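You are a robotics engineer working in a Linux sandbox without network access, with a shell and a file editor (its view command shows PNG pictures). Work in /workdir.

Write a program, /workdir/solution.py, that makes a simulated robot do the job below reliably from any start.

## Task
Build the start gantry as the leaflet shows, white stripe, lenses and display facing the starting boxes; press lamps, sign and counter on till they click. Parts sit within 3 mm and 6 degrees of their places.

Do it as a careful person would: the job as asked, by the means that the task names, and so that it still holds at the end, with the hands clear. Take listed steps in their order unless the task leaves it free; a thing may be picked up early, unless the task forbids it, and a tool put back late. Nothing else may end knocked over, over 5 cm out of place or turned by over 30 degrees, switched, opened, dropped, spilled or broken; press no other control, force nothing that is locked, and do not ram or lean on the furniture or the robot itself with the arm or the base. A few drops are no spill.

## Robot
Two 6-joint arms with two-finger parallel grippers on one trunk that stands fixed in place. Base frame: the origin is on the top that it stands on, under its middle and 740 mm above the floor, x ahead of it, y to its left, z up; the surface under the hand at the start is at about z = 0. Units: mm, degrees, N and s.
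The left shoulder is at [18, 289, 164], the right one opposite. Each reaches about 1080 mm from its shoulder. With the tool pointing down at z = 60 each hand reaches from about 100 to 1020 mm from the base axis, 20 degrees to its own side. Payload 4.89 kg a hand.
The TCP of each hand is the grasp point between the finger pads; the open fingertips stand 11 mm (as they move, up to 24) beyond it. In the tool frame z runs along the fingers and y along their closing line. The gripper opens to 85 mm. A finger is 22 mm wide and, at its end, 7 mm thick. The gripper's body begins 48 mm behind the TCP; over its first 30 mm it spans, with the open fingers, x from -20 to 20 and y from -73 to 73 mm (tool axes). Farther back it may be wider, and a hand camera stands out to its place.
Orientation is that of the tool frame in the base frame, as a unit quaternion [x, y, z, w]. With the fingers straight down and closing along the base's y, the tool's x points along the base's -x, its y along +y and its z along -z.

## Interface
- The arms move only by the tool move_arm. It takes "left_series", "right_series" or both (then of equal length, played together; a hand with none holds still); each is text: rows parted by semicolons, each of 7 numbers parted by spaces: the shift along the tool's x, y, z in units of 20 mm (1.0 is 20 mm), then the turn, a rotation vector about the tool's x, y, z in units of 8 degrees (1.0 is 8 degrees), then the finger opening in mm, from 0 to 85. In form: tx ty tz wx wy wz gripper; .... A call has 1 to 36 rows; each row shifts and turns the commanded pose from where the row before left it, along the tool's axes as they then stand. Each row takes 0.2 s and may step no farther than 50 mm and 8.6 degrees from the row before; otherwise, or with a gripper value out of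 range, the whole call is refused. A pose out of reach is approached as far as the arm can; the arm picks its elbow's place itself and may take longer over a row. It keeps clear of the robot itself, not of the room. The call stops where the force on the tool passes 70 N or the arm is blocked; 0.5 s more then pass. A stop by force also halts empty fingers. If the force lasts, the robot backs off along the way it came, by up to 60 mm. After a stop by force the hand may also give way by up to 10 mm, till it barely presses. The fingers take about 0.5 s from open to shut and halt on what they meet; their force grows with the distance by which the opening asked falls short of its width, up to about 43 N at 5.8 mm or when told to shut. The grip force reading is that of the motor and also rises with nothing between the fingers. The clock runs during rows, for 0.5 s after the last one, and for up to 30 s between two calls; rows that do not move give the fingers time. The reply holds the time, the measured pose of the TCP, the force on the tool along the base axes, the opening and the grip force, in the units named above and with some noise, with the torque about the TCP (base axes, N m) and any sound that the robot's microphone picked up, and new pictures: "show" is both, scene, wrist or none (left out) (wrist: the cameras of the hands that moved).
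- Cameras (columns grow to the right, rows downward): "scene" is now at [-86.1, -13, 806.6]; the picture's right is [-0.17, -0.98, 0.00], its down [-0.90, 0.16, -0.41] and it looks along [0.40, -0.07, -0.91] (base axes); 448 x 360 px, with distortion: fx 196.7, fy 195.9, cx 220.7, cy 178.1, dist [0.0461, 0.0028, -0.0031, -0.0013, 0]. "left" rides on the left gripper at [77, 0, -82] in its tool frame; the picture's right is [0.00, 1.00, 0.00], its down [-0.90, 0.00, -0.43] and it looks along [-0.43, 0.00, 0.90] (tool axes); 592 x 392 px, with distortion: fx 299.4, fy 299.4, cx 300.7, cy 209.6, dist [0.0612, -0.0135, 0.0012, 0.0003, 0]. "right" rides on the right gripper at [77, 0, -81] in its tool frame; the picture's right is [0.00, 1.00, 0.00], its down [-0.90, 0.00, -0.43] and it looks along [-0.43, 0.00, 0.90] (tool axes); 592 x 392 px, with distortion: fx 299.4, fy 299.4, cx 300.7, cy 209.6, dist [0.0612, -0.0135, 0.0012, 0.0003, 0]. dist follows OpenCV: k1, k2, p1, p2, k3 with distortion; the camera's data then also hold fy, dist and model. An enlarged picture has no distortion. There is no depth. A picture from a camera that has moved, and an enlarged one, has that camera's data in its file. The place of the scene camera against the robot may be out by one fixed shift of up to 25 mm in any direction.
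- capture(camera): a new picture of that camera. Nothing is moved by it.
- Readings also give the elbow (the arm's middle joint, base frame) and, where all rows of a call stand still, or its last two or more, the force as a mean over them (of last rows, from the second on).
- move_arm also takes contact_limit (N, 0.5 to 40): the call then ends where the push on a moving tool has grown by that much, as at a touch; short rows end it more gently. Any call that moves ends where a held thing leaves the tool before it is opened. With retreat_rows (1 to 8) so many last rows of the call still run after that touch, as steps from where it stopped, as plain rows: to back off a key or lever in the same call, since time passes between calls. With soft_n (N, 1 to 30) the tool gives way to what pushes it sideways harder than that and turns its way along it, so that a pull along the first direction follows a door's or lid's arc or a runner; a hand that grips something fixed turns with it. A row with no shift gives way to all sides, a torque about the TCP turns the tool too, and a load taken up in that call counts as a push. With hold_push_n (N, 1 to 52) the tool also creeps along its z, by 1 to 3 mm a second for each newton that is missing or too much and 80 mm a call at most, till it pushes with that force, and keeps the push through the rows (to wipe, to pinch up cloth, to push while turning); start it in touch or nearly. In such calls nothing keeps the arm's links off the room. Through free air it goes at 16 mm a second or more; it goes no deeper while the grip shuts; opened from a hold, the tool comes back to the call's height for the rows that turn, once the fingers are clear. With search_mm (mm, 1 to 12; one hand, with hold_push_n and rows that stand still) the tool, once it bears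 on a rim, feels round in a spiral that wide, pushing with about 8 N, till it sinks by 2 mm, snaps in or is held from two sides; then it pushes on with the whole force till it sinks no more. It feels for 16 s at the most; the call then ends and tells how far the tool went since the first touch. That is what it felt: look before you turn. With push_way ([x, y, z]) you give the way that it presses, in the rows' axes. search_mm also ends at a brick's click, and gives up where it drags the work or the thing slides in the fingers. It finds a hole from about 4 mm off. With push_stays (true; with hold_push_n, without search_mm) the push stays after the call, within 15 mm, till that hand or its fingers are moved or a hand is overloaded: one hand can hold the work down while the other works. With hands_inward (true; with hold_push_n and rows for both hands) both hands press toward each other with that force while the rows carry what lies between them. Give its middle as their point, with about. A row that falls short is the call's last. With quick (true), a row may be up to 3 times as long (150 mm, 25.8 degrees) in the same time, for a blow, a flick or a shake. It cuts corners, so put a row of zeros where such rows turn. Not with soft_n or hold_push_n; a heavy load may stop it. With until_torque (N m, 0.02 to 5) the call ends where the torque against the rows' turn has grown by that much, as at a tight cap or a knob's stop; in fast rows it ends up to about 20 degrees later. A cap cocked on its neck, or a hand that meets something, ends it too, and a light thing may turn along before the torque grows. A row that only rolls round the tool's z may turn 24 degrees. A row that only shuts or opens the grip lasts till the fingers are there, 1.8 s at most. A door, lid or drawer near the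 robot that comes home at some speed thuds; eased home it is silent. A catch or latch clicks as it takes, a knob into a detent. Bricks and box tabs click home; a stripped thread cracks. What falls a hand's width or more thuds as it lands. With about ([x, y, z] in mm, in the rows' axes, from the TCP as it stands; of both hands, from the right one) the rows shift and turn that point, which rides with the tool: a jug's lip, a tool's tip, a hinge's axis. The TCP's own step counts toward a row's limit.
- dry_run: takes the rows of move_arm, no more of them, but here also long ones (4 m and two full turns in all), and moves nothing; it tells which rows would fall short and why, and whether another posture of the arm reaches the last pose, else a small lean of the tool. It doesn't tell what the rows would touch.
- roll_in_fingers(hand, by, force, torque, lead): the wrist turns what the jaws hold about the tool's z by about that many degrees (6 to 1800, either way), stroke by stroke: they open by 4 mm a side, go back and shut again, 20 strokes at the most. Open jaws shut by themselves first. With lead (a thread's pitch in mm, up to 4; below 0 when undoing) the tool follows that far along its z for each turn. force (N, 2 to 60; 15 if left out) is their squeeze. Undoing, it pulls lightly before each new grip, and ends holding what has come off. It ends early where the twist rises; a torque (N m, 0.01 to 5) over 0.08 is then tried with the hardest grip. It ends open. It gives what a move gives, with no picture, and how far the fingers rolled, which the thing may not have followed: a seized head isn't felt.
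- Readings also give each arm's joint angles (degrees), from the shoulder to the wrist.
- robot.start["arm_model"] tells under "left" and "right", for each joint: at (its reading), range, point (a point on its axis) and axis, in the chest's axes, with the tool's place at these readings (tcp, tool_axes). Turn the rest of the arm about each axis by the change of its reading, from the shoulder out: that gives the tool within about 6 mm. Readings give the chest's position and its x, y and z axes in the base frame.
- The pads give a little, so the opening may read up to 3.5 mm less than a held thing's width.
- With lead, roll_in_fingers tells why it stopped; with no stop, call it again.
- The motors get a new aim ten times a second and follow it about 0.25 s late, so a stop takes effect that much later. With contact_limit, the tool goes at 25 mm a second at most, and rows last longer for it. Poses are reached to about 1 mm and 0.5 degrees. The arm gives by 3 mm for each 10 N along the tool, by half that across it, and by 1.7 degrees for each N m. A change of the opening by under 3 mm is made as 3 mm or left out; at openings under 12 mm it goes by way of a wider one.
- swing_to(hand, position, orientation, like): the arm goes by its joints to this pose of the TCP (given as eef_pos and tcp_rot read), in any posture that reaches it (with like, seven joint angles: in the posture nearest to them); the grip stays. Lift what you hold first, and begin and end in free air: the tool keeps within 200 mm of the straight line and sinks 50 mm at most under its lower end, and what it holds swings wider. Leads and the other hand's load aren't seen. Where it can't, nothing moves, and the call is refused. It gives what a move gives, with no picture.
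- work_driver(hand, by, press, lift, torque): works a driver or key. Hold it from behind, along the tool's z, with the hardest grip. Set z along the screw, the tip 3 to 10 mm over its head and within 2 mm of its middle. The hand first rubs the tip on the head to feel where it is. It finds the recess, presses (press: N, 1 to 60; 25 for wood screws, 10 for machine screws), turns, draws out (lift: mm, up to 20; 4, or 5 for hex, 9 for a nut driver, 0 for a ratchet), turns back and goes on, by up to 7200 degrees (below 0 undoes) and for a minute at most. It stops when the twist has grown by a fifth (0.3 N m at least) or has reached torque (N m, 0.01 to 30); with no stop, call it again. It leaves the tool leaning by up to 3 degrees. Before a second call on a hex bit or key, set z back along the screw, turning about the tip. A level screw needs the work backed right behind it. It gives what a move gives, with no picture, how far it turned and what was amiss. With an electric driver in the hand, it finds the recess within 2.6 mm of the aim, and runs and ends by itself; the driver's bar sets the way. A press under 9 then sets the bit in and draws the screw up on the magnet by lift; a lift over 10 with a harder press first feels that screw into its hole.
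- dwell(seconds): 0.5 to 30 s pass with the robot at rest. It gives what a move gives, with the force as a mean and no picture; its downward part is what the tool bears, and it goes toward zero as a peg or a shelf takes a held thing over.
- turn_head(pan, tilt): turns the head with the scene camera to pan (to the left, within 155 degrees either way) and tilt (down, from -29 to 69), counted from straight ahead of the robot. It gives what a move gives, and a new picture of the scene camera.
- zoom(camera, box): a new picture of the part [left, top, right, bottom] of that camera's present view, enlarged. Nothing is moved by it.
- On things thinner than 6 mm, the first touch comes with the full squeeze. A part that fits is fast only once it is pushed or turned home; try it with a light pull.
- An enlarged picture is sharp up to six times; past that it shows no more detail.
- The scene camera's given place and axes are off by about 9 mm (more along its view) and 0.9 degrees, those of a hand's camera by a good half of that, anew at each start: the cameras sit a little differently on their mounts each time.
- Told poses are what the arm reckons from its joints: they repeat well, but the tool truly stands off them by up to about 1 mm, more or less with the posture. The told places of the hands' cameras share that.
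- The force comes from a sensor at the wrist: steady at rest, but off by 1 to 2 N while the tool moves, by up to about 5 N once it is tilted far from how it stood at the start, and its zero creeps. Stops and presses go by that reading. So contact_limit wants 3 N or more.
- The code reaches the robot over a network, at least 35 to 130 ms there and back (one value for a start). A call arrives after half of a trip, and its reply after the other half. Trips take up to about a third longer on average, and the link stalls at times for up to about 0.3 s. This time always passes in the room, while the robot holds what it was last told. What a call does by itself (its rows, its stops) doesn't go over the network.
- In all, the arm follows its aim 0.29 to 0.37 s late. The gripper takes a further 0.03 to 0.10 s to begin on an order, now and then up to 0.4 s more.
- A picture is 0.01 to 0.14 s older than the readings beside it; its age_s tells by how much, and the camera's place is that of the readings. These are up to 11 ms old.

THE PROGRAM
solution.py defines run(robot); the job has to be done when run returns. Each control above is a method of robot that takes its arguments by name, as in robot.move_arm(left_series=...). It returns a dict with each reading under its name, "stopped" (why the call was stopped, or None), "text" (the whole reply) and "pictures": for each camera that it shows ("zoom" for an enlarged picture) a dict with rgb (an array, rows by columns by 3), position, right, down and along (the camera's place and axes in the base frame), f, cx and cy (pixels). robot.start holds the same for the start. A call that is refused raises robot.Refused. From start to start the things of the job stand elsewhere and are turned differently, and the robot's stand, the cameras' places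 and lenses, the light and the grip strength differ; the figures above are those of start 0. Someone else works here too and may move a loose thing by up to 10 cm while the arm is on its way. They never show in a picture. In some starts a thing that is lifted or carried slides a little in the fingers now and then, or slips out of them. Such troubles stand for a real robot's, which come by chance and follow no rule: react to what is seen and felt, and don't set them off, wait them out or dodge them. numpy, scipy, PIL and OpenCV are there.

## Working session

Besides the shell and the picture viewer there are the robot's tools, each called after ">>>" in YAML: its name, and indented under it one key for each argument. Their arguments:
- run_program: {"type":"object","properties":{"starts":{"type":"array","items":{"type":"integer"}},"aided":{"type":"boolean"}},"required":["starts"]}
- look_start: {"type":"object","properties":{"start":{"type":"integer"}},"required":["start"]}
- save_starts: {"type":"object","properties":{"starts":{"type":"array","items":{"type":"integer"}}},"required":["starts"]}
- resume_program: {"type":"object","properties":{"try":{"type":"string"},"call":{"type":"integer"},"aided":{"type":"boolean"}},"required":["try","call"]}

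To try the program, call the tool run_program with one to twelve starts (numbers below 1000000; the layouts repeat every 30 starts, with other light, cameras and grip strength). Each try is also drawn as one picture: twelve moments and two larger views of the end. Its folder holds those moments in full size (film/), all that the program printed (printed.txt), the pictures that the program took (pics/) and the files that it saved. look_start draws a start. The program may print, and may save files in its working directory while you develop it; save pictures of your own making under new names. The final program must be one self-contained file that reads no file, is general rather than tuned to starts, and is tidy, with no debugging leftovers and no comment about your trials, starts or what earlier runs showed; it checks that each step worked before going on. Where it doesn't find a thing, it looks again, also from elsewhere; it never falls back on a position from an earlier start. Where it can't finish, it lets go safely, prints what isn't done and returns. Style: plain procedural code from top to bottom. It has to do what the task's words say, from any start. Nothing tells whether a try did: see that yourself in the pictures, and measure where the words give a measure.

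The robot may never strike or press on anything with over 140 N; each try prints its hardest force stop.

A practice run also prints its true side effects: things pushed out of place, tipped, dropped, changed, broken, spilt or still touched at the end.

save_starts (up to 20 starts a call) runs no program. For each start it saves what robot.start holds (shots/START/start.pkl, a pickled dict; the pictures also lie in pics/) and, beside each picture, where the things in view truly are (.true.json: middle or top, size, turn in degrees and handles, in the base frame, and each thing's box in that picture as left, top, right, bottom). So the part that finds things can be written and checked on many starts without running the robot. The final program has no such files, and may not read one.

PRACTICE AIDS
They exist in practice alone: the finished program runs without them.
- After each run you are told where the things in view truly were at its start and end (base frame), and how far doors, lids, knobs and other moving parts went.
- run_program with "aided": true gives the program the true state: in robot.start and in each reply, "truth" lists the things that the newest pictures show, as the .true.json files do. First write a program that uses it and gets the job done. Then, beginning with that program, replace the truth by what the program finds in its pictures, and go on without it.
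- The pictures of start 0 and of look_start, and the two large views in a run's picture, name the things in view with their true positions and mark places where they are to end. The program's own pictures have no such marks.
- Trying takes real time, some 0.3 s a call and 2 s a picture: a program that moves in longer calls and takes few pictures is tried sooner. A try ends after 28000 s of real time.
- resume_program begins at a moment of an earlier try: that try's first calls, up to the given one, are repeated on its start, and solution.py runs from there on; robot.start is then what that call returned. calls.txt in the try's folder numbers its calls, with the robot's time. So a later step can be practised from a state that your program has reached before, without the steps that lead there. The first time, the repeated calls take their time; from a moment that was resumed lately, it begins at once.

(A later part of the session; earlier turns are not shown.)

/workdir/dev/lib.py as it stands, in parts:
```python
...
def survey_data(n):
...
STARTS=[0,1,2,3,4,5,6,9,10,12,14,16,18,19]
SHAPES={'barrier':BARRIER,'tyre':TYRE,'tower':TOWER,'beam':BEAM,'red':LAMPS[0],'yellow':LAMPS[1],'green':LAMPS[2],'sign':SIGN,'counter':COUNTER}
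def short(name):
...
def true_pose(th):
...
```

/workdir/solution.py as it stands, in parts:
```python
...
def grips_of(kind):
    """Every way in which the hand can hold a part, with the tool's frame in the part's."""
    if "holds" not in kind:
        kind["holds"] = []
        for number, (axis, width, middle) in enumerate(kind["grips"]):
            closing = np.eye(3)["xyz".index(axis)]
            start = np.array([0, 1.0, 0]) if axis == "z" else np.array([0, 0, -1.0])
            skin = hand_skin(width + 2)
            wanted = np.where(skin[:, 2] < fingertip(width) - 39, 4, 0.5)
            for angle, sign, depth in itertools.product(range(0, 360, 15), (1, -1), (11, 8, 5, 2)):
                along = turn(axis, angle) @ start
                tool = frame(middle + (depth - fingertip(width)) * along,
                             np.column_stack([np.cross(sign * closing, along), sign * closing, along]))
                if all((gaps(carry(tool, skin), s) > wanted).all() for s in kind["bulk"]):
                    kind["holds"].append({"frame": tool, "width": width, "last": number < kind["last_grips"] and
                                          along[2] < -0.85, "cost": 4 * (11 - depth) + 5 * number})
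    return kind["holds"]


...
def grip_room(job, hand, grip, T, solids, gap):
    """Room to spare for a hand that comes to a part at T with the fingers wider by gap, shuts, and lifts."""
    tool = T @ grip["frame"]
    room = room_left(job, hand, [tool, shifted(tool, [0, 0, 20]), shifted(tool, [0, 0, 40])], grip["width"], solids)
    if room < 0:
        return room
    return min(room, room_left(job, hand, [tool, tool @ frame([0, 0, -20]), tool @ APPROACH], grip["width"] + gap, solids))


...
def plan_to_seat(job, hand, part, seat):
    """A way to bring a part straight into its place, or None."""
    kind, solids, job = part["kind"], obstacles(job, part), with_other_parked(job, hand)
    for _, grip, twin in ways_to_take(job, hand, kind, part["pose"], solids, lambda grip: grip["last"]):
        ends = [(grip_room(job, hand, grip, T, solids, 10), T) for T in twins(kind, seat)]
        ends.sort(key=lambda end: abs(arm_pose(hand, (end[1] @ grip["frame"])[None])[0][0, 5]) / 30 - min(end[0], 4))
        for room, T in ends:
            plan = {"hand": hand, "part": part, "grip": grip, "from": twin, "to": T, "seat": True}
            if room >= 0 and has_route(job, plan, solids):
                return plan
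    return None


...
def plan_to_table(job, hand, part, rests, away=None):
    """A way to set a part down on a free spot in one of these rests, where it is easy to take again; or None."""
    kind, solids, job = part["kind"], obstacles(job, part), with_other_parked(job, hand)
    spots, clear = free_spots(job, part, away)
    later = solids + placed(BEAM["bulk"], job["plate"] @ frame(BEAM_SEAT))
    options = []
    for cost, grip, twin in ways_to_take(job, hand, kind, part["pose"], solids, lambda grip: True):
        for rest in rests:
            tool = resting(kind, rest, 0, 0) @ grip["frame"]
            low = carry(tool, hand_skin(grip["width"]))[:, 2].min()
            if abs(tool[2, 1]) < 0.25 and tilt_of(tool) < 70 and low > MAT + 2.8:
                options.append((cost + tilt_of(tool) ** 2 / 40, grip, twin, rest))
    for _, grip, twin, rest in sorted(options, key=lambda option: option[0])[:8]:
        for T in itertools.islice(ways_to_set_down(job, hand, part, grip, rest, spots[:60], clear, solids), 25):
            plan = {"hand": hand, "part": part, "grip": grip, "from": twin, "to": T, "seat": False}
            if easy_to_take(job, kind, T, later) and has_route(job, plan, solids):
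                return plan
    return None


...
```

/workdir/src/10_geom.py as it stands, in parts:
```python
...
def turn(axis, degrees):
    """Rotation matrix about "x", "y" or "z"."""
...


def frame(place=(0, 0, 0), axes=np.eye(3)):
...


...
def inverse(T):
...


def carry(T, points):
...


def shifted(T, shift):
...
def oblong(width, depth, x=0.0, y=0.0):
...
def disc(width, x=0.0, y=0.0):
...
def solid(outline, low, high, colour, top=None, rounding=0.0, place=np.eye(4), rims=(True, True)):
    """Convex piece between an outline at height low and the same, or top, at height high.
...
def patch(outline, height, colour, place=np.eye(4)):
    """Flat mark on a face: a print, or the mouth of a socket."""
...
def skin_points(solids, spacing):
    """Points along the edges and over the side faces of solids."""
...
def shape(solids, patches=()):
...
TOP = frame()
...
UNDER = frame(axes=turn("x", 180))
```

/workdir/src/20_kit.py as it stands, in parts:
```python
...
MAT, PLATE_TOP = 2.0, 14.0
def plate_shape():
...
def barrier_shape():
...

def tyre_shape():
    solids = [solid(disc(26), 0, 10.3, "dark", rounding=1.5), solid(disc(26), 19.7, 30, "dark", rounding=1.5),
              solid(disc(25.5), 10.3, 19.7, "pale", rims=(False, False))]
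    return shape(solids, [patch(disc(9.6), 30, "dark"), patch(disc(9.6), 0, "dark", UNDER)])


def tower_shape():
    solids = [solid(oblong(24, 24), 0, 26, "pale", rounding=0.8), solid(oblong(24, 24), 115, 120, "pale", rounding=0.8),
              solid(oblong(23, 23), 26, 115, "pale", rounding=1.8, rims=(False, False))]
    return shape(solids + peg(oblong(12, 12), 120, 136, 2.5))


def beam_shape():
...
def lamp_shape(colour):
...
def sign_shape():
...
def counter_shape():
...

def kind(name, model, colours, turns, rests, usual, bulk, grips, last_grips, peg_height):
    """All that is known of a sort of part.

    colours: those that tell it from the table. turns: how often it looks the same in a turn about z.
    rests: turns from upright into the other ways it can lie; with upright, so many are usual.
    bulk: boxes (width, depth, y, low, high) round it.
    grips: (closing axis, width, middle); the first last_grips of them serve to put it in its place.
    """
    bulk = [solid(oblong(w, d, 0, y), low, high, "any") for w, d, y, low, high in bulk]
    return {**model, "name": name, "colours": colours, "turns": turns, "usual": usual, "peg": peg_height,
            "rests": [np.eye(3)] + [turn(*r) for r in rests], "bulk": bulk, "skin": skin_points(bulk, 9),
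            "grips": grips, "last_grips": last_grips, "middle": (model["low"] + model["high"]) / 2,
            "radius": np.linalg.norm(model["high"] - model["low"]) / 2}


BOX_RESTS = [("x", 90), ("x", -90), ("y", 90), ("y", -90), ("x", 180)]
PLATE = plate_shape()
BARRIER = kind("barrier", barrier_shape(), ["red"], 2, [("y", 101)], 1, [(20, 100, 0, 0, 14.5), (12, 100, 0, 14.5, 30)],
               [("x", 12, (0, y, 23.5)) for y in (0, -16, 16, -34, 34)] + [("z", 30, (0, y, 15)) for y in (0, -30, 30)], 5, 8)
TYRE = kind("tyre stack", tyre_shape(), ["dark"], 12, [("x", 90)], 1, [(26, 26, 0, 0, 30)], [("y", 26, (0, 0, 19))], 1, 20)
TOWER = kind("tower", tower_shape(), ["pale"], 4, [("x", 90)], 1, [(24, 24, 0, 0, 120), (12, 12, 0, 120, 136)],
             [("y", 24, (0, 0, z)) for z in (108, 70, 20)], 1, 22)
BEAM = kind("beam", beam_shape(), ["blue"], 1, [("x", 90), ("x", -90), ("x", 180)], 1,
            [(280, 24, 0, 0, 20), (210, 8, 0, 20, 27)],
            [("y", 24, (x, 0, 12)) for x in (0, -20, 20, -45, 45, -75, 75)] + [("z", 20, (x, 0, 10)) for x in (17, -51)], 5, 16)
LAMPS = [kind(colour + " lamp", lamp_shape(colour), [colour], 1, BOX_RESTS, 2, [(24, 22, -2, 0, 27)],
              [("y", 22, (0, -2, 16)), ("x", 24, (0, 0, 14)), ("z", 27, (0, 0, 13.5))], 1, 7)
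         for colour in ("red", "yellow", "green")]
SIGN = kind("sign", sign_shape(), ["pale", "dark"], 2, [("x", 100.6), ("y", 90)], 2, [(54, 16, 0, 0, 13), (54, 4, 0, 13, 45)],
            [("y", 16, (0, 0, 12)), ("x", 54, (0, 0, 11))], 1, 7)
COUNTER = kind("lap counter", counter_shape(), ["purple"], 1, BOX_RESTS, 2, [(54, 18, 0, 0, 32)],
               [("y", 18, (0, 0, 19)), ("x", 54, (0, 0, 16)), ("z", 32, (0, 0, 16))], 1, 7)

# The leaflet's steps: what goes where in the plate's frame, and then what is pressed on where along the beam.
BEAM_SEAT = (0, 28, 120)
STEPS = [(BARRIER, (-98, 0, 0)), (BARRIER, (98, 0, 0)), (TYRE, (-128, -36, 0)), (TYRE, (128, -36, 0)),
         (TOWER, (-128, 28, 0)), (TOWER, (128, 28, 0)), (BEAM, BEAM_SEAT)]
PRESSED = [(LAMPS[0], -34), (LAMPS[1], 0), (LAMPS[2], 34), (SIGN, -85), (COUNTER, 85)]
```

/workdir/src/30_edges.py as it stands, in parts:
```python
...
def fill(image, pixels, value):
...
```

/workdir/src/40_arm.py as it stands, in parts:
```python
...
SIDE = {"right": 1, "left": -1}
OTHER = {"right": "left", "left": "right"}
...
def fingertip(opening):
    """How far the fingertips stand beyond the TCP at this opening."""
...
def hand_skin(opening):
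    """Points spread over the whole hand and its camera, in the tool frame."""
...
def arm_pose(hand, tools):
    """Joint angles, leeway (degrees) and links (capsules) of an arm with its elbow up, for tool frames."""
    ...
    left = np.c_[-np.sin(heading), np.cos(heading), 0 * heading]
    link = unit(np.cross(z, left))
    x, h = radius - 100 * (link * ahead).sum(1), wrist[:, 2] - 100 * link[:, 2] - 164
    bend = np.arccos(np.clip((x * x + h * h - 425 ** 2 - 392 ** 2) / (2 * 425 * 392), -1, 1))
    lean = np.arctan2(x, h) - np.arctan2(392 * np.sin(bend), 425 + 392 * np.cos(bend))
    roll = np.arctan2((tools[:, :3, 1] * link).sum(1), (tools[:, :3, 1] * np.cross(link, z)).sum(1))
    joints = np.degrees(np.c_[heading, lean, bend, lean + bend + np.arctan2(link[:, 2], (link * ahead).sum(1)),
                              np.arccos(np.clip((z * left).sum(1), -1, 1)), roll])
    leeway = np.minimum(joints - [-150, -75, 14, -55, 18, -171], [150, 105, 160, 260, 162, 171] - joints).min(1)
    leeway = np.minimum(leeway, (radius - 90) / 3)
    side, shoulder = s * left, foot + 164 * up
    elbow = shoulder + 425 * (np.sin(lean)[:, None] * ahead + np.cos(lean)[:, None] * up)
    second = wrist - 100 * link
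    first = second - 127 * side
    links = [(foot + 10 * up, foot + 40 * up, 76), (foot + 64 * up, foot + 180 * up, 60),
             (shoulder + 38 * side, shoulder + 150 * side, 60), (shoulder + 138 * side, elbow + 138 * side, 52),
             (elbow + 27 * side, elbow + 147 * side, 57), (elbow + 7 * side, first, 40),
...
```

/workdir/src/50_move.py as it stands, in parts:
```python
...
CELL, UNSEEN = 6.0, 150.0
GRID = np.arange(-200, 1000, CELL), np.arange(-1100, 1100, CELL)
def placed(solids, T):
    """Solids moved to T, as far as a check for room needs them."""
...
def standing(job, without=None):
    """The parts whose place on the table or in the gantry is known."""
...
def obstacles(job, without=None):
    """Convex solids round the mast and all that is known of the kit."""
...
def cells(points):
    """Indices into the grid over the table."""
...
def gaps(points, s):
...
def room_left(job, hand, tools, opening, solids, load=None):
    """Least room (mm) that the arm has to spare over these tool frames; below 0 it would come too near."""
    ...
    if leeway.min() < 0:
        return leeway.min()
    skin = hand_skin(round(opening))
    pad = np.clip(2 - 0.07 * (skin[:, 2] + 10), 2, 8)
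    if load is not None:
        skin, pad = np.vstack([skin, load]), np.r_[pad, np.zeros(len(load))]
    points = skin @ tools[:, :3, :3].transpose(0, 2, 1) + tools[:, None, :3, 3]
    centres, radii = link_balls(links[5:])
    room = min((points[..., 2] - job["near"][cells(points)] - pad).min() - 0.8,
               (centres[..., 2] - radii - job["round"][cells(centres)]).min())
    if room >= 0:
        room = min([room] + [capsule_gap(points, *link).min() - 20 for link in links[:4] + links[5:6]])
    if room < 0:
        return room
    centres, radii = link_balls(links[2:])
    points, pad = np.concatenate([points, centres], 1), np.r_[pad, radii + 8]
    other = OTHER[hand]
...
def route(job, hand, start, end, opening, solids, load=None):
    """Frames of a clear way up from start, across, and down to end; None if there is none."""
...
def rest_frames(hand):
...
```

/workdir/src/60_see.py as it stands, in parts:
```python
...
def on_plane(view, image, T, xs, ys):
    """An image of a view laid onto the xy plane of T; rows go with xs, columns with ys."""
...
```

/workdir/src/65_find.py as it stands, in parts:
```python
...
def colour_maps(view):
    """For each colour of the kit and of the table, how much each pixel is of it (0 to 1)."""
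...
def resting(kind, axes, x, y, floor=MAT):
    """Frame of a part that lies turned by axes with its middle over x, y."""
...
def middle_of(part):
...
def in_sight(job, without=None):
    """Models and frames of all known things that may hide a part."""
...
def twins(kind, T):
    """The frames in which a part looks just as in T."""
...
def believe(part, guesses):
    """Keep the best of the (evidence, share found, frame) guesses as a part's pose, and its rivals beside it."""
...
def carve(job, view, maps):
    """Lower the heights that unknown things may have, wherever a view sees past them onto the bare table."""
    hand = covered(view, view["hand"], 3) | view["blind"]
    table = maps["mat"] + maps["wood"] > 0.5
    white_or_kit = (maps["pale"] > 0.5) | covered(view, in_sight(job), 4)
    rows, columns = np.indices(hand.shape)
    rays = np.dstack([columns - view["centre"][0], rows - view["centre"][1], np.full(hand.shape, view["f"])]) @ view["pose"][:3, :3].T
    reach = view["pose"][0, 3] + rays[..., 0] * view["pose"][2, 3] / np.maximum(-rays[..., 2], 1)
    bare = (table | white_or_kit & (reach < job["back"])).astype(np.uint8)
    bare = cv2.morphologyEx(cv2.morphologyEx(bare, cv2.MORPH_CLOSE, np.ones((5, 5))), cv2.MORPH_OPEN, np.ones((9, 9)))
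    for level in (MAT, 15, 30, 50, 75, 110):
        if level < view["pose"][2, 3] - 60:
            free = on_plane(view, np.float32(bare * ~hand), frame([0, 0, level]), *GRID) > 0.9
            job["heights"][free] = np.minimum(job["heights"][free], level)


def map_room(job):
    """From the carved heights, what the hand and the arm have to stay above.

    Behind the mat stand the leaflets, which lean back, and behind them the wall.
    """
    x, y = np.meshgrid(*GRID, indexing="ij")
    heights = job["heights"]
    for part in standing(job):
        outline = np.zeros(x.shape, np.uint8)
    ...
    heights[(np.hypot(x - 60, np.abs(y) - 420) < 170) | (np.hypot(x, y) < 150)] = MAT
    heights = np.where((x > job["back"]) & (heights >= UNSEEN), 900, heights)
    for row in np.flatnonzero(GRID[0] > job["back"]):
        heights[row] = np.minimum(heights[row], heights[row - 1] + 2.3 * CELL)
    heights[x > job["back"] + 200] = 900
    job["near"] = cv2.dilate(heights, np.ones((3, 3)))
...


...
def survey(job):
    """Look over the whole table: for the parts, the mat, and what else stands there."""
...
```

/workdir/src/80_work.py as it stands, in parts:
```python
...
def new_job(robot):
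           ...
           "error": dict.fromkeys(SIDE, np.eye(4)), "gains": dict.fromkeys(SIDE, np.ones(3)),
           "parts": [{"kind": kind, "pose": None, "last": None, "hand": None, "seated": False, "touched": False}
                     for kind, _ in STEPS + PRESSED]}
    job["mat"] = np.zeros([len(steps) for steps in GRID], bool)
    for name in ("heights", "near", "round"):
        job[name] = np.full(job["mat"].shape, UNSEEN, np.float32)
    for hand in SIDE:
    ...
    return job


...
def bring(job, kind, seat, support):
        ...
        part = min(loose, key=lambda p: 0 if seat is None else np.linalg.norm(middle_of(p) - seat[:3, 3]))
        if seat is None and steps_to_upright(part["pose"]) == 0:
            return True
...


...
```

View /tmp/a.png

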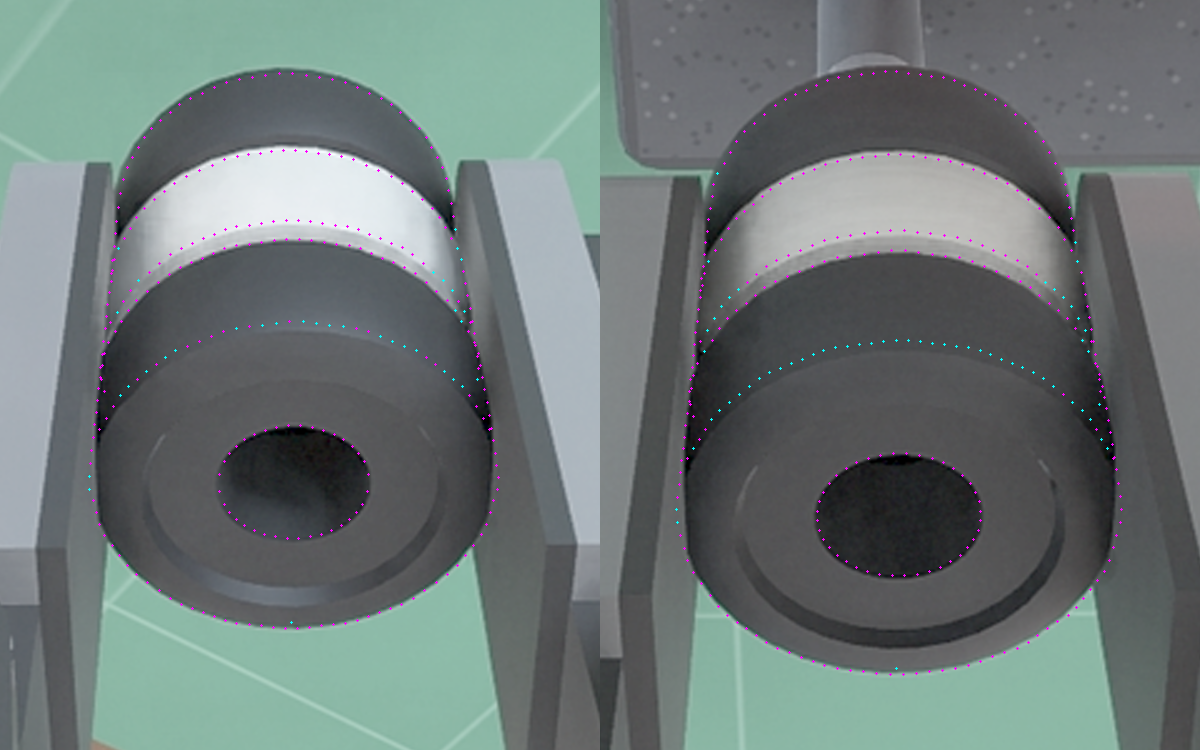

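```bash
cd /workdir; python3 - <<'E'
import re
s=open('src/20_kit.py').read()
a=s.index('def tyre_shape'); b=s.index('def tower_shape')
s=s[:a]+'''def tyre_shape():
    solids = [solid(disc(25.6), 0.8, 9.2, "dark", rims=(True, False)), solid(disc(25.6), 10.8, 19.2, "pale"),
              solid(disc(25.6), 20.8, 29.2, "dark"), solid(disc(25.6), 29.2, 30, "dark", top=disc(22), rims=(False, False)),
              solid(disc(22), 0, 0.8, "dark", top=disc(25.6), rims=(False, False))]
    return shape(solids, [patch(disc(9.6), 29, "dark"), patch(disc(9.6), -1, "dark", UNDER)])


'''+s[b:]
a=s.index('def kind('); b=s.index("# The leaflet's steps")
s=s[:a]+'''def kind(name, model, colours, turns, rests, usual, bulk, grips, last_grips, peg_height):
    """All that is known of a sort of part.

    colours: those that tell it from the table. turns: how often it looks the same in a turn about z.
    rests: the other ways than upright in which it can lie, as (axis, turn, moves that it takes to stand it up);
    counting upright, the first so many are usual. bulk: boxes (width, depth, y, low, high) round it.
    grips: (closing axis, width, middle); the first last_grips of them serve to put it in its place.
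    """
    bulk = [solid(oblong(w, d, 0, y), low, high, "any") for w, d, y, low, high in bulk]
    return {**model, "name": name, "colours": colours, "turns": turns, "usual": usual, "peg": peg_height,
            "rests": [np.eye(3)] + [turn(*rest[:2]) for rest in rests], "ranks": [0] + [rest[2] for rest in rests],
            "bulk": bulk, "skin": skin_points(bulk, 9), "grips": grips, "last_grips": last_grips,
            "middle": (model["low"] + model["high"]) / 2, "radius": np.linalg.norm(model["high"] - model["low"]) / 2}


BOX_RESTS = [("x", 90, 1), ("x", -90, 1), ("y", 90, 1), ("y", -90, 1), ("x", 180, 2)]
PLATE = plate_shape()
BARRIER = kind("barrier", barrier_shape(), ["red"], 2, [("y", 101, 2), ("x", 90, 1), ("x", 180, 2)], 1,
               [(20, 100, 0, 0, 14.5), (12, 100, 0, 14.5, 30)],
               [("x", 12, (0, y, 23.5)) for y in (0, -16, 16, -34, 34)] + [("z", 30, (0, y, 15)) for y in (0, -25, 25)], 5, 8)
TYRE = kind("tyre stack", tyre_shape(), ["dark"], 12, [("x", 90, 1), ("x", 180, 0)], 1, [(26, 26, 0, 0, 30)],
            [("y", 26, (0, 0, 19))], 1, 20)
TOWER = kind("tower", tower_shape(), ["pale"], 4, [("x", 90, 1)], 1, [(24, 24, 0, 0, 120), (12, 12, 0, 120, 136)],
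             [("y", 24, (0, 0, z)) for z in (108, 70, 20)], 1, 22)
BEAM = kind("beam", beam_shape(), ["blue"], 1, [("x", 90, 2), ("x", -90, 2), ("x", 180, 2), ("y", 90, 1), ("y", -90, 1)], 1,
            [(280, 24, 0, 0, 20), (210, 8, 0, 20, 27)],
            [("y", 24, (x, 0, 12)) for x in (0, -20, 20, -45, 45, -75, 75)] + [("z", 20, (x, 0, 10)) for x in (17, -51)], 5, 16)
LAMPS = [kind(colour + " lamp", lamp_shape(colour), [colour], 1, BOX_RESTS, 2, [(24, 22, -2, 0, 27)],
              [("y", 22, (0, -2, 16)), ("x", 24, (0, 0, 13.5)), ("z", 27, (0, 0, 13.5))], 1, 7)
         for colour in ("red", "yellow", "green")]
SIGN = kind("sign", sign_shape(), ["pale", "dark"], 2, [("x", 100.6, 1), ("y", 90, 1)], 2,
            [(54, 16, 0, 0, 13), (54, 4, 0, 13, 45)], [("y", 16, (0, 0, 12)), ("x", 54, (0, 0, 10))], 1, 7)
COUNTER = kind("lap counter", counter_shape(), ["purple"], 1, BOX_RESTS, 2, [(54, 18, 0, 0, 32)],
               [("y", 18, (0, 0, 19)), ("x", 54, (0, 0, 14)), ("z", 32, (0, 0, 16))], 1, 7)

'''+s[b:]
s=s.replace('[("x", 90, 1), ("x", 180, 0)], 1, [(26','[("x", 90, 1)], 1, [(26')
open('src/20_kit.py','w').write(s)
s=open('src/40_arm.py').read()
s=s.replace('[150, 105, 160, 260','[150, 105, 157.5, 260')
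open('src/40_arm.py','w').write(s)
E
cat > src/70_plan.py <<'E'


# ---------------------------------------------------------------- choosing grips and places

APPROACH = frame([0, 0, -45])


def grips_of(kind):
    """Every way in which the hand can hold a part, with the tool's frame in the part's."""
    if "holds" in kind:
        return kind["holds"]
    kind["holds"] = []
    for number, (axis, width, middle) in enumerate(kind["grips"]):
        closing = np.eye(3)["xyz".index(axis)]
        start = np.array([0, 1.0, 0]) if axis == "z" else np.array([0, 0, -1.0])
        tip, skin = fingertip(width), hand_skin(width + 2)
        wanted = np.where(skin[:, 2] < tip - 39, 4, 0.5)
        pad = np.array([[x, width / 2 - 1, tip - z] for x in np.arange(-10.5, 11) for z in np.arange(0.5, 30)])
        slides = (0, -2, 2, -4, 4) if number >= kind["last_grips"] and kind["radius"] < 40 else (0,)
        holds = []
        for angle, depth, slide in itertools.product(range(0, 360, 15), (11, 8, 5, 3, 1, -1, -3), slides):
            along = turn(axis, angle) @ start
            across = np.cross(closing, along)
            tool = frame(middle + (depth - tip) * along + slide * across, np.column_stack([across, closing, along]))
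            area = np.any([gaps(carry(tool, pad), s) < 0 for s in kind["bulk"]], 0).sum()
            for tool in (tool, tool @ frame(axes=turn("z", 180))):
                if area > 35 and all((gaps(carry(tool, skin), s) > wanted).all() for s in kind["bulk"]):
                    holds.append({"frame": tool, "width": width, "last": number < kind["last_grips"] and along[2] < -0.85,
                                  "cost": 5 * number + abs(slide) + 11 - depth + 1500 / min(area, 400)})
        kind["holds"] += holds
    return kind["holds"]


def tilt_of(tool):
    return np.degrees(np.arccos(np.clip(-tool[2, 2], -1, 1)))


def rest_of(kind, T):
    """Which of its rests a part at T is nearest to."""
    ups = np.array([twin[2, :3] for twin in twins(kind, T)])
    return int(np.argmax([(ups @ rest[2]).max() for rest in kind["rests"]]))


def can_hold_at(grip, T):
    """Whether a grip on a part at T comes from above and keeps the fingertips off the table."""
    tool = T @ grip["frame"]
    lowest = tool[2, 3] + fingertip(grip["width"]) * tool[2, 2] - 11 * abs(tool[2, 0]) - grip["width"] / 2 * abs(tool[2, 1])
    return abs(tool[2, 1]) < 0.25 and tilt_of(tool) < 70 and lowest > MAT + 2.8


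def grip_room(job, hand, grip, T, solids, gap):
    """Room to spare for a hand that comes to a part at T with the fingers wider by gap, shuts, and lifts."""
    tool = T @ grip["frame"]
    room = room_left(job, hand, [tool, shifted(tool, [0, 0, 20]), shifted(tool, [0, 0, 40])], grip["width"], solids)
    if room < 0:
        return room
    return min(room, room_left(job, hand, [tool, tool @ frame([0, 0, -20]), tool @ APPROACH], grip["width"] + gap, solids))


def with_other_parked(job, hand):
    return {**job, "aim": {hand: job["aim"][hand], OTHER[hand]: rest_frames(OTHER[hand])[0]}}


def strain(hand, tools):
    """How awkward these tool frames are for an arm."""
    joints, leeway, _ = arm_pose(hand, np.array(tools))
    tilt = np.degrees(np.arccos(np.clip(-np.array(tools)[:, 2, 2], -1, 1)))
    return tilt ** 2 / 40 + np.abs(joints[:, 5]) / 30 + 2 * np.maximum(0, 6 - leeway) + 1e3 * (leeway < 0)


def ways_to_take(job, hand, part, solids, extra_cost):
    """Yield the (grip, frame of the part) for which there is room, the best first; extra_cost rules some out by inf."""
    kind = part["kind"]
    tries = [(grip, twin) for twin in twins(kind, part["pose"]) for grip in grips_of(kind) if can_hold_at(grip, twin)]
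    if not tries:
        return
    tools = np.array([twin @ grip["frame"] for grip, twin in tries])
    costs = strain(hand, tools) + [grip["cost"] + extra_cost(grip) for grip, _ in tries]
    for failed in part["failed"]:
        costs += 30 * (np.linalg.norm((tools - failed)[:, :3] * [60, 60, 60, 1], axis=(1, 2)) < 30)
    for k in np.argsort(costs)[:(costs < 1e3).sum()]:
        if grip_room(job, hand, *tries[k], solids, 16) >= 0:
            yield tries[k]


def has_route(job, plan, solids):
    hand, grip, kind = plan["hand"], plan["grip"], plan["part"]["kind"]
    start, end = plan["from"] @ grip["frame"], plan["to"] @ grip["frame"]
    load = carry(inverse(grip["frame"]), kind["skin"])
    lifted, hover = shifted(start, [0, 0, 40]), shifted(end, [0, 0, 40])
    return route(job, hand, lifted, hover, grip["width"], solids, load) is not None


def plan_to_seat(job, hand, part, seat):
    """A way to bring a part straight into its place, or None."""
    kind, solids, job = part["kind"], obstacles(job, part), with_other_parked(job, hand)
    seats = twins(kind, seat)
    for grip, twin in ways_to_take(job, hand, part, solids, lambda grip: 0 if grip["last"] else np.inf):
        rooms = np.array([grip_room(job, hand, grip, T, solids, 10) for T in seats])
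        for k in np.argsort(strain(hand, np.array(seats) @ grip["frame"]) - np.minimum(rooms, 4)):
            plan = {"hand": hand, "part": part, "grip": grip, "from": twin, "to": seats[k], "seat": True}
            if rooms[k] >= 0 and has_route(job, plan, solids):
                return plan
    return None


def free_spots(job, part, away):
    """Places on the mat or on the wood before it, the best first; and a map of the distance from all else."""
    x, y = np.meshgrid(*GRID, indexing="ij")
    rows, columns = (job["mat"].sum(k) > 0.5 * job["mat"].sum(k).max() for k in (1, 0))
    taken = np.zeros(x.shape, np.uint8)
    for model, T in in_sight(job, part):
        fill(taken, np.column_stack(cells(carry(T, model["corners"]))[::-1]), 1)
    taken[(job["near"] > MAT) | (np.hypot(x - 60, np.abs(y) - 420) < 230)] = 1
    clear = cv2.distanceTransform(1 - taken, cv2.DIST_L2, 5) * CELL
    spots = []
    for floor, area in ((MAT, rows[:, None] & columns), (0, columns & (x > 90) & (x < GRID[0][rows].min()))):
        inner = cv2.distanceTransform(area.astype(np.uint8), cv2.DIST_L2, 5) * CELL
        for i, j in itertools.product(range(0, x.shape[0], 5), range(0, x.shape[1], 5)):
            if inner[i, j] > 32 and clear[i, j] > 40 and (away is None or np.hypot(x[i, j] - away[0], y[i, j] - away[1]) > 130):
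                way = np.linalg.norm(middle_of(part)[:2] - [x[i, j], y[i, j]])
                spots.append((way / 12 - min(clear[i, j], 85) + 25 * (floor == 0), x[i, j], y[i, j], floor))
    return [spot[1:] for spot in sorted(spots)], clear


def ways_to_set_down(job, hand, part, grip, rest, spots, clear, solids):
    """Yield frames of a part that is held by grip and set down on a free spot, turned by rest."""
    kind = part["kind"]
    for x, y, floor in spots:
        ends = np.array([resting(kind, turn("z", yaw) @ rest, x, y, floor) for yaw in range(0, 360, 30)])
        joints, leeway, _ = arm_pose(hand, ends @ grip["frame"])
        for k in np.argsort(np.abs(joints[:, 5]) + np.abs(joints[:, 4] - 90)):
            if (leeway[k] > 8 and clear[cells(carry(ends[k], kind["skin"]))].min() > 22
                    and grip_room(job, hand, grip, ends[k], solids, 12) >= 0):
                yield ends[k]


def easy_to_take(job, kind, T, solids):
    """Whether the right hand has plenty of room for the next grip on a part at T."""
    job, rank = with_other_parked(job, "right"), kind["ranks"][rest_of(kind, T)]
    grips = [g for g in grips_of(kind) if (g["last"] or rank > 0) and can_hold_at(g, T)]
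    grips.sort(key=lambda g: g["cost"] + 3 * tilt_of(T @ g["frame"]))
    return any(grip_room(job, "right", grip, shifted(T, [0, 0, 8]), solids, 28) > 2 for grip in grips[:4])


def plan_to_table(job, hand, part, rests, away=None):
    """A way to set a part down on a free spot in one of these rests, where it is easy to take again; or None."""
    kind, solids, job = part["kind"], obstacles(job, part), with_other_parked(job, hand)
    spots, clear = free_spots(job, part, away)
    later = solids + placed(BEAM["bulk"], job["plate"] @ frame(BEAM_SEAT))
    ends = [resting(kind, rest, 0, 0) for rest in rests]

    def end_costs(grip):
        return [tilt_of(T @ grip["frame"]) ** 2 / 40 if can_hold_at(grip, T) else np.inf for T in ends]

    for grip, twin in itertools.islice(ways_to_take(job, hand, part, solids, lambda grip: min(end_costs(grip))), 10):
        rest = rests[np.argmin(end_costs(grip))]
        for T in itertools.islice(ways_to_set_down(job, hand, part, grip, rest, spots[:60], clear, solids), 25):
            plan = {"hand": hand, "part": part, "grip": grip, "from": twin, "to": T, "seat": False}
            if easy_to_take(job, kind, T, later) and has_route(job, plan, solids):
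                return plan
    return None


def plan_move(job, part, seat):
    """The next move that brings a part nearer to its seat: into it, to a better rest, or to a roomier spot."""
    kind = part["kind"]
    now = rest_of(kind, part["pose"])
    better = [rest for rest, rank in zip(kind["rests"], kind["ranks"]) if rank < kind["ranks"][now]]
    for hand in SIDE:
        plan = plan_to_table(job, hand, part, better) if better else plan_to_seat(job, hand, part, seat)
        plan = plan or plan_to_table(job, hand, part, [kind["rests"][now]], middle_of(part))
        if plan:
            return plan
    return None
E
sed -i 's/steps_to_upright(part\["pose"\]) == 0/rest_of(kind, part["pose"]) == 0/; s/"seated": False, "touched": False}/"seated": False, "touched": False, "failed": []}/' src/80_work.py
cat > dev/plan_test.py <<'E'
exec(open('/workdir/dev/lib.py').read())
from multiprocessing import Pool
def offline_job(n):
    d=survey_data(n); st=pickle.load(open(f'/workdir/shots/{n}/start.pkl','rb'))
    class R: start=st
    job=new_job(R); job['aim']={h:rest_frames(h)[0] for h in SIDE}
    things={}
    for f in glob.glob(f'/workdir/shots/{n}/pics/*.true.json'):
        for t in json.load(open(f))['things']: things[(t['name'],tuple(t['centre']))]=t
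    for t in d.get('truth',[]): things.setdefault((t['name'],tuple(t['centre'])),t)
    job['plate']=d['plate']
    for t in things.values():
        if 'gantry leaflet' in t['name'] or not any(k in t['name'] for k in ('barrier','tyre stack','tower','beam','sign','counter','lamp')): continue
        ps=[p for p in job['parts'] if p['kind'] is SHAPES[short(t['name'])]]
        if any(p['pose'] is not None and np.linalg.norm(middle_of(p)-t['centre'])<15 for p in ps): continue
        p=[p for p in ps if p['pose'] is None][0]; T=true_pose(t); T[2,3]+=min(2,max(0,t['foot_top_z'][0]))-carry(T,p['kind']['corners'])[:,2].min(); believe(p,[(0,1,T)])
    shots=[(v,colour_maps(v)) for v in d['views']]
    for view,maps in shots: job["mat"] |= on_plane(view, maps["mat"], frame([0, 0, MAT]), *GRID) > 0.5
    job["back"] = GRID[0][job["mat"].sum(1) > 0.5 * job["mat"].sum(1).max()].max()
    for view,maps in shots: carve(job,view,maps)
    map_room(job)
    return job
def one(n):
    job=offline_job(n); out=[]; t0=time.time()
    miss=[p['kind']['name'] for p in job['parts'] if p['pose'] is None]
    if miss: out.append(f'unknown{miss}')
    def go(kind,seat):
        s=kind['name'][:4]+':'
        for _ in range(5):
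            loose=[p for p in standing(job) if p['kind'] is kind and not p['seated']]
            if not loose: break
            part=min(loose,key=lambda p:0 if seat is None else np.linalg.norm(middle_of(p)-seat[:3,3]))
            if seat is None and rest_of(kind,part['pose'])==0: break
            plan=plan_move(job,part,seat)
            if plan is None: s+=f'NONE{middle_of(part).round()}'; part.update(pose=seat if seat is not None else part['pose'],seated=seat is not None); break
            a,b=round(tilt_of(plan['from']@plan['grip']['frame'])),round(tilt_of(plan['to']@plan['grip']['frame']))
            s+=('L' if plan['hand']=='left' else '')+('S' if plan['seat'] else 'f' if rest_of(kind,plan['to'])!=rest_of(kind,plan['from']) else 'MOVE')+(f'{a}/{b}' if a+b>8 else '')+' '
            part['pose']=plan['to']
            if plan['seat']: part['seated']=True; break
        if s[5:].strip()!='S': out.append(s)
    for kind,place in STEPS:
        if kind is BEAM:
            for small,_ in PRESSED: go(small,None)
        go(kind,job['plate']@frame(place))
    for kind,x in PRESSED: go(kind,job['plate']@frame(BEAM_SEAT)@frame([x,0,20]))
    return f'{n} {time.time()-t0:.0f}s '+' '.join(out)
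if __name__=='__main__':
    for k in SHAPES.values(): grips_of(k)
    print({n:len(k['holds']) for n,k in SHAPES.items()})
    with Pool(os.cpu_count()) as p:
        for r in p.imap(one,[int(a) for a in sys.argv[1:]] or STARTS): print(r,flush=True)
E
nproc; python3 -c "
import pickle;d=pickle.load(open('/workdir/runs/011_start1/survey.pkl','rb'));print(d.keys(), d['views'][0].keys())"; OMP_NUM_THREADS=1 timeout 550 python3 dev/plan_test.py
```

```text
2
dict_keys(['views', 'plate', 'truth', 'zooms']) dict_keys(['rgb', 'f', 'centre', 'told', 'pose', 'tool', 'camera', 'read', 'gains', 'grain'])
{'barrier': 1076, 'tyre': 336, 'tower': 742, 'beam': 1310, 'red': 3696, 'yellow': 3696, 'green': 3696, 'sign': 2000, 'counter': 3696}multiprocessing.pool.RemoteTraceback: 
"""
Traceback (most recent call last):
  File "/workdir/dev/plan_test.py", line 24, in one
    job=offline_job(n); out=[]; t0=time.time()
  File "/workdir/dev/plan_test.py", line 10, in offline_job
    for t in d.get('truth',[]): things.setdefault((t['name'],tuple(t['centre'])),t)
                                                   ~^^^^^^^^
TypeError: tuple indices must be integers or slices, not str
"""

The above exception was the direct cause of the following exception:

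Traceback (most recent call last):
  File "/workdir/dev/plan_test.py", line 51, in <module>
    for r in p.imap(one,[int(a) for a in sys.argv[1:]] or STARTS): print(r,flush=True)
             ~~~~~~^^^^^^^^^^^^^^^^^^^^^^^^^^^^^^^^^^^^^^^^^^^^^^
TypeError: tuple indices must be integers or slices, not str
```

```bash
cd /workdir; python3 -c "
import pickle;d=pickle.load(open('/workdir/runs/011_start1/survey.pkl','rb'));t=d['truth'];print(type(t),len(t),str(t[0])[:300], type(d['zooms'][0]), str(d['zooms'][0][:2])[:300])"
```

```text
Traceback (most recent call last):
  File "<string>", line 2, in <module>
    import pickle;d=pickle.load(open('/workdir/runs/011_start1/survey.pkl','rb'));t=d['truth'];print(type(t),len(t),str(t[0])[:300], type(d['zooms'][0]), str(d['zooms'][0][:2])[:300])
                                                                                                                        ~^^^
KeyError: 0
```

```bash
cd /workdir; python3 -c "
import pickle;d=pickle.load(open('/workdir/runs/011_start1/survey.pkl','rb'));t=d['truth'];print(str(list(t.items())[0])[:300])"; sed -i "s/for t in d.get('truth',\[\]): things/for t in d['truth'].values(): things/" dev/plan_test.py; OMP_NUM_THREADS=1 timeout 550 python3 dev/plan_test.py 2>&1 | tail -20
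```

```text
(('striped barrier', (398.0, 191.0, 17.0)), {'name': 'striped barrier', 'centre': [398.0, 191.0, 17.0], 'size': [20.0, 100.0, 30.0], 'yaw': -30.0, 'tilt': 0, 'foot_top_z': [2.0, 32.0]})
{'barrier': 1076, 'tyre': 336, 'tower': 742, 'beam': 1310, 'red': 3696, 'yellow': 3696, 'green': 3696, 'sign': 2000, 'counter': 3696}
0 5s red :f45/45  yell:f30/60  gree:MOVE MOVE f30/60  sign:MOVE MOVE MOVE MOVE MOVE  lap :f30/60  beam:S15/15  sign:MOVE MOVE MOVE MOVE MOVE 
1 4s tyre:S15/15  red :f45/45  yell:f30/60  gree:MOVE f45/45  sign:MOVE19/19 MOVE MOVE MOVE MOVE  lap :MOVE f30/60  beam:S15/15  sign:MOVE MOVE MOVE MOVE MOVE 
2 11s tyre:S15/15  red :f45/45  yell:f45/45  gree:MOVE f30/60  sign:MOVE34/34 MOVE MOVE MOVE MOVE  lap :MOVE30/30 f30/60  sign:MOVE MOVE MOVE MOVE MOVE 
3 4s barr:S30/30  tyre:S15/15  red :f30/60  yell:MOVE f45/45  gree:f30/60  sign:MOVE MOVE MOVE MOVE MOVE  lap :f30/60  beam:S15/15  sign:MOVE MOVE MOVE MOVE MOVE  lap :S15/15 
4 8s barr:S15/15  red :f45/45  yell:f45/45  gree:MOVE MOVE f45/45  sign:NONE[ 147. -503.    6.] lap :MOVE MOVE MOVE MOVE MOVE  beam:S15/15  sign:NONE[ 147. -503.    6.] lap :MOVE f30/60 S 
5 7s barr:S15/15  tyre:S15/15  red :f45/45  yell:MOVE30/30 f30/60  gree:MOVE f45/45  sign:NONE[ 258. -432.    6.] lap :MOVE MOVE MOVE MOVE MOVE  beam:S15/15  sign:NONE[ 258. -432.    6.] lap :MOVE f45/45 S 
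6 10s barr:S15/15  tyre:S30/30  red :MOVE f45/45  yell:MOVE MOVE f30/60  gree:f30/60  sign:MOVE MOVE MOVE MOVE MOVE  lap :MOVE MOVE MOVE MOVE MOVE  beam:S30/30  sign:MOVE MOVE MOVE MOVE MOVE  lap :MOVE MOVE MOVE MOVE MOVE 
9 4s barr:S15/15  tyre:S15/15  red :MOVE f45/45  yell:MOVE MOVE f30/60  gree:f45/45  sign:MOVE MOVE MOVE MOVE MOVE  lap :MOVE f45/45  beam:MOVE30/30 S  sign:MOVE MOVE MOVE MOVE MOVE 
10 7s barr:S15/15  tyre:S15/15  tyre:S15/15  red :f45/45  yell:MOVE f30/60  gree:f45/45  sign:MOVE MOVE MOVE MOVE MOVE  lap :MOVE30/30 f45/45  beam:S15/15  sign:MOVE MOVE MOVE MOVE MOVE 
12 4s red :MOVE f30/60  yell:f45/45  gree:f45/45  sign:MOVE MOVE MOVE MOVE MOVE  lap :MOVE15/15 MOVE f45/45  beam:S15/15  sign:MOVE MOVE MOVE MOVE MOVE 
14 9s tyre:S15/15  red :f30/60  yell:MOVE MOVE f45/45  gree:LMOVE f30/60  sign:MOVE41/41 MOVE MOVE MOVE MOVE  lap :f45/45  beam:S15/15  sign:MOVE MOVE MOVE MOVE MOVE 
16 4s red :MOVE f30/60  yell:MOVE30/30 f45/45  gree:MOVE f30/60  sign:MOVE MOVE MOVE MOVE MOVE  lap :f45/45  beam:S15/15  sign:MOVE MOVE MOVE MOVE MOVE 
18 5s barr:S15/15  red :MOVE f30/60  yell:f45/45  gree:f30/60  sign:MOVE MOVE MOVE MOVE MOVE  lap :MOVE30/30 MOVE MOVE f30/60  sign:MOVE MOVE MOVE MOVE MOVE 
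19 16s red :MOVE MOVE MOVE MOVE MOVE  yell:MOVE30/30 f30/60  gree:MOVE MOVE f30/60  sign:MOVE19/19 MOVE MOVE MOVE MOVE  lap :f45/45  red :MOVE f45/45 S  sign:MOVE MOVE MOVE MOVE MOVE 
```

```bash
cd /workdir; cat > /tmp/t.py <<'E'
exec(open('/workdir/dev/lib.py').read())
k=SIGN; A=resting(k,k['rests'][1],0,0); B=resting(k,k['rests'][0],0,0)
print(A)
def low(g,T):
    tool=T@g['frame']; return tool[2, 3] + fingertip(g["width"]) * tool[2, 2] - 11 * abs(tool[2, 0])-2
r=[(min(low(g,A),low(g,B)),low(g,A),low(g,B),tilt_of(A@g['frame']),tilt_of(B@g['frame']),g['cost']) for g in grips_of(k) if g['width']==54 and tilt_of(A@g['frame'])<70 and tilt_of(B@g['frame'])<70]
print(np.array(sorted(r,reverse=True)[:20:2]))
E
python3 /tmp/t.py
```

```text
[[ 1.    0.    0.    0.  ]
 [ 0.   -0.18 -0.98 22.12]
 [ 0.    0.98 -0.18 12.25]
 [ 0.    0.    0.    1.  ]]
[[ 2.68  2.68  2.93 55.6  45.   48.27]
 [ 2.23  2.23  3.71 40.6  60.   43.06]
 [ 1.97  3.53  1.97 40.6  60.   44.42]
 [ 1.51  4.33  1.51 55.6  45.   56.33]
 [ 1.51  1.55  1.51 55.6  45.   37.07]
 [ 1.03  1.03  4.34 55.6  45.   42.08]
 [ 0.97  2.02  0.97 40.6  60.   32.62]
 [ 0.93  0.93  5.44 40.6  60.   43.  ]
 [ 0.71  0.71  2.71 40.6  60.   33.85]
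 [ 0.24  4.84  0.24 40.6  60.   51.  ]]
```

```bash
cd /workdir; python3 - <<'E'
s=open('src/70_plan.py').read()
a=s.index('def can_hold_at'); b=s.index('def grip_room')
s=s[:a]+'''def hold_cost(grip, T, floor=MAT):
    """How poor a grip on a part at T is by its tilt and by its fingertips' nearness to the floor; inf if it is no use."""
    tool = T @ grip["frame"]
    lowest = tool[2, 3] + fingertip(grip["width"]) * tool[2, 2] - 11 * abs(tool[2, 0]) - grip["width"] / 2 * abs(tool[2, 1])
    if abs(tool[2, 1]) > 0.25 or tool[2, 2] > -0.34 or lowest < floor + 1:
        return np.inf
    return tilt_of(tool) ** 2 / 40 + 6 * max(0, floor + 3 - lowest)


def next_cost(kind, rest, grip):
    """How poor a grip is for the next step from a rest: into the seat, or to a better rest. Gives that rest too."""
    if kind["ranks"][rest] == 0:
        return (0 if grip["last"] else np.inf), 0
    if rest not in grip["next"]:
        grip["next"][rest] = min((hold_cost(grip, resting(kind, kind["rests"][k], 0, 0)), k)
                                 for k, rank in enumerate(kind["ranks"]) if rank < kind["ranks"][rest])
    return grip["next"][rest]


'''+s[b:]
s=s.replace('''"cost": 5 * number + abs(slide) + 11 - depth + 1500 / min(area, 400)})''','''"next": {}, "cost": 5 * number + abs(slide) + 11 - depth + 1500 / min(area, 400)})''')
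s=s.replace('''    tilt = np.degrees(np.arccos(np.clip(-np.array(tools)[:, 2, 2], -1, 1)))
    return tilt ** 2 / 40 + np.abs''','''    return np.abs''')
a=s.index('def ways_to_take'); b=s.index('def has_route')
s=s[:a]+'''def ranked_grips(kind, T, later_cost):
    """The (cost, grip, frame of the part) of all grips on a part at T that later_cost does not rule out."""
    floor = min(MAT, carry(T, kind["corners"])[:, 2].min())
    tries = [(hold_cost(grip, twin, floor), grip, twin) for twin in twins(kind, T) for grip in grips_of(kind)]
    tries = [(cost + grip["cost"] + later_cost(grip), grip, twin) for cost, grip, twin in tries if cost < np.inf]
    return sorted((way for way in tries if way[0] < np.inf), key=lambda way: way[0])


def ways_to_take(job, hand, part, solids, later_cost):
    """Yield the (grip, frame of the part) for which there is room, the best first."""
    tries = ranked_grips(part["kind"], part["pose"], later_cost)
    if not tries:
        return
    tools = np.array([twin @ grip["frame"] for _, grip, twin in tries])
    costs = strain(hand, tools) + [way[0] for way in tries]
    for failed in part["failed"]:
        costs += 30 * (np.linalg.norm((tools - failed)[:, :3] * [60, 60, 60, 1], axis=(1, 2)) < 30)
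    for k in np.argsort(costs)[:(costs < 1e3).sum()]:
        if grip_room(job, hand, *tries[k][1:], solids, 16) >= 0:
            yield tries[k][1:]


'''+s[b:]
s=s.replace('lambda grip: 0 if grip["last"] else np.inf):','lambda grip: next_cost(kind, 0, grip)[0]):')
a=s.index('def easy_to_take')
s=s[:a]+'''def easy_to_take(job, kind, T, next_grips, solids):
    """Whether the right hand has plenty of room for one of next_grips on a part at T."""
    job = with_other_parked(job, "right")
    return any(strain("right", [T @ grip["frame"]])[0] < 6 and grip_room(job, "right", grip, T, solids, 16) >= 0
               and grip_room(job, "right", grip, shifted(T, [0, 0, 8]), solids, 28) > 2 for grip in next_grips)


def plan_to_table(job, hand, part, turn_it):
    """A way to set a part down on a free spot where it is easy to take again, or None.

    With turn_it, it comes to lie in a better rest; else it lies as now, but farther off.
    """
    kind, solids, job = part["kind"], obstacles(job, part), with_other_parked(job, hand)
    now = rest_of(kind, part["pose"])
    spots, clear = free_spots(job, part, None if turn_it else middle_of(part))
    later = solids + placed(BEAM["bulk"], job["plate"] @ frame(BEAM_SEAT))

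    def outcome(grip):
        return next_cost(kind, now, grip) if turn_it else (hold_cost(grip, resting(kind, kind["rests"][now], 0, 0)), now)

    @functools.cache
    def next_grips(rest):
        ways = ranked_grips(kind, resting(kind, kind["rests"][rest], 0, 0), lambda grip: next_cost(kind, rest, grip)[0])
        return [grip for _, grip, twin in ways if np.allclose(twin[:3, :3], kind["rests"][rest])][:2]

    for grip, twin in itertools.islice(ways_to_take(job, hand, part, solids, lambda grip: outcome(grip)[0]), 10):
        rest = outcome(grip)[1]
        for T in itertools.islice(ways_to_set_down(job, hand, part, grip, kind["rests"][rest], spots[:60], clear, solids), 120):
            plan = {"hand": hand, "part": part, "grip": grip, "from": twin, "to": T, "seat": False}
            if easy_to_take(job, kind, T, next_grips(rest), later) and has_route(job, plan, solids):
                return plan
    return None


def plan_move(job, part, seat):
    """The next move that brings a part nearer to its seat: into it, to a better rest, or to a roomier spot."""
    upright = rest_of(part["kind"], part["pose"]) == 0
    for hand in SIDE:
        plan = plan_to_seat(job, hand, part, seat) if upright else plan_to_table(job, hand, part, True)
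        plan = plan or plan_to_table(job, hand, part, False)
        if plan:
            return plan
    return None
'''
open('src/70_plan.py','w').write(s)

s=open('src/50_move.py').read()
s=s.replace('''room = min((points[..., 2] - job["near"][cells(points)] - pad).min() - 0.8,''','''room = min((points[..., 2] - job["near"][cells(points)] - pad).min() + 1.1,''')
open('src/50_move.py','w').write(s)

s=open('src/65_find.py').read()
s=s.replace('''            job["heights"][free] = np.minimum(job["heights"][free], level)
''','''            job["heights"][free] = np.minimum(job["heights"][free], level)
    job["mat"] |= on_plane(view, maps["mat"] * ~hand, frame([0, 0, MAT]), *GRID) > 0.5
    job["wood"] |= on_plane(view, maps["wood"] * ~hand, TOP, *GRID) > 0.5
''')
s=s.replace('''    heights = np.where((x > job["back"]) & (heights >= UNSEEN), 900, heights)
''','''    heights = np.where((x > job["back"]) & (heights >= UNSEEN), 900, heights)
    wood = cv2.morphologyEx(job["wood"].astype(np.uint8), cv2.MORPH_OPEN, np.ones((3, 3)))
    heights[(cv2.morphologyEx(wood, cv2.MORPH_CLOSE, np.ones((13, 13))) > 0) & ~job["mat"] & (heights <= MAT)] = 0
''')
open('src/65_find.py','w').write(s)
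s=open('src/80_work.py').read()
s=s.replace('''    job["mat"] = np.zeros([len(steps) for steps in GRID], bool)
''','''    job["mat"], job["wood"] = np.zeros([2] + [len(steps) for steps in GRID], bool)
''')
open('src/80_work.py','w').write(s)
E
OMP_NUM_THREADS=1 timeout 550 python3 dev/plan_test.py 2>&1 | tail -20
```

```text
{'barrier': 1076, 'tyre': 336, 'tower': 742, 'beam': 1310, 'red': 3696, 'yellow': 3696, 'green': 3696, 'sign': 2000, 'counter': 3696}
0 3s red :f45/45  yell:f30/60  gree:MOVE f45/45  sign:MOVE f56/45  lap :f30/60  beam:S15/15 
1 3s tyre:S15/15  red :f45/45  yell:f30/60  gree:MOVE f45/45  sign:MOVE19/19 f56/45  lap :MOVE f45/45  beam:S15/15 
2 3s tyre:S15/15  red :f45/45  yell:f45/45  gree:MOVE f45/45  sign:MOVE34/34 f56/45  lap :MOVE30/30 f45/45 
3 4s barr:S30/30  tyre:S15/15  red :f30/60  yell:MOVE f45/45  gree:f30/60  sign:MOVE f56/45  lap :f30/60  beam:S15/15 
4 3s barr:S15/15  red :f45/45  yell:f45/45  gree:MOVE f45/45  sign:NONE[ 147. -503.    6.] lap :MOVE f45/45  beam:S15/15  sign:NONE[ 147. -503.    6.]
5 6s barr:S15/15  tyre:S15/15  red :f45/45  yell:MOVE30/30 f45/45  gree:MOVE f45/45  sign:NONE[ 258. -432.    6.] lap :MOVE f45/45  beam:S15/15  sign:NONE[ 258. -432.    6.]
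6 7s barr:S15/15  tyre:S30/30  red :MOVE f45/45  yell:MOVE f45/45  gree:f30/60  sign:MOVE f56/45  lap :MOVE f45/45  beam:S30/30 
9 4s barr:S15/15  tyre:S15/15  red :MOVE f45/45  yell:MOVE f45/45  gree:f45/45  sign:f41/60  lap :MOVE f45/45  beam:MOVE30/30 S 
10 3s barr:S15/15  tyre:S15/15  tyre:S15/15  red :f45/45  yell:MOVE f45/45  gree:f45/45  sign:MOVE f56/45  lap :MOVE30/30 f45/45  beam:S15/15 
12 2s red :MOVE f45/45  yell:f45/45  gree:f45/45  sign:MOVE f56/45  lap :MOVE15/15 f45/45  beam:S15/15 
14 5s tyre:S15/15  red :f30/60  yell:MOVE f45/45  gree:LMOVE f45/45  sign:MOVE41/41 f56/45  lap :f45/45  beam:S15/15 
16 3s red :MOVE f45/45  yell:MOVE30/30 f45/45  gree:MOVE f45/45  sign:f41/60  lap :f45/45  beam:S15/15 
18 3s barr:S15/15  red :MOVE f45/45  yell:f45/45  gree:f30/60  sign:MOVE f56/45  lap :MOVE30/30 f45/45 
19 6s red :f30/60  yell:MOVE30/30 f45/45  gree:MOVE f45/45  sign:MOVE19/19 f56/45  lap :f45/45 
```

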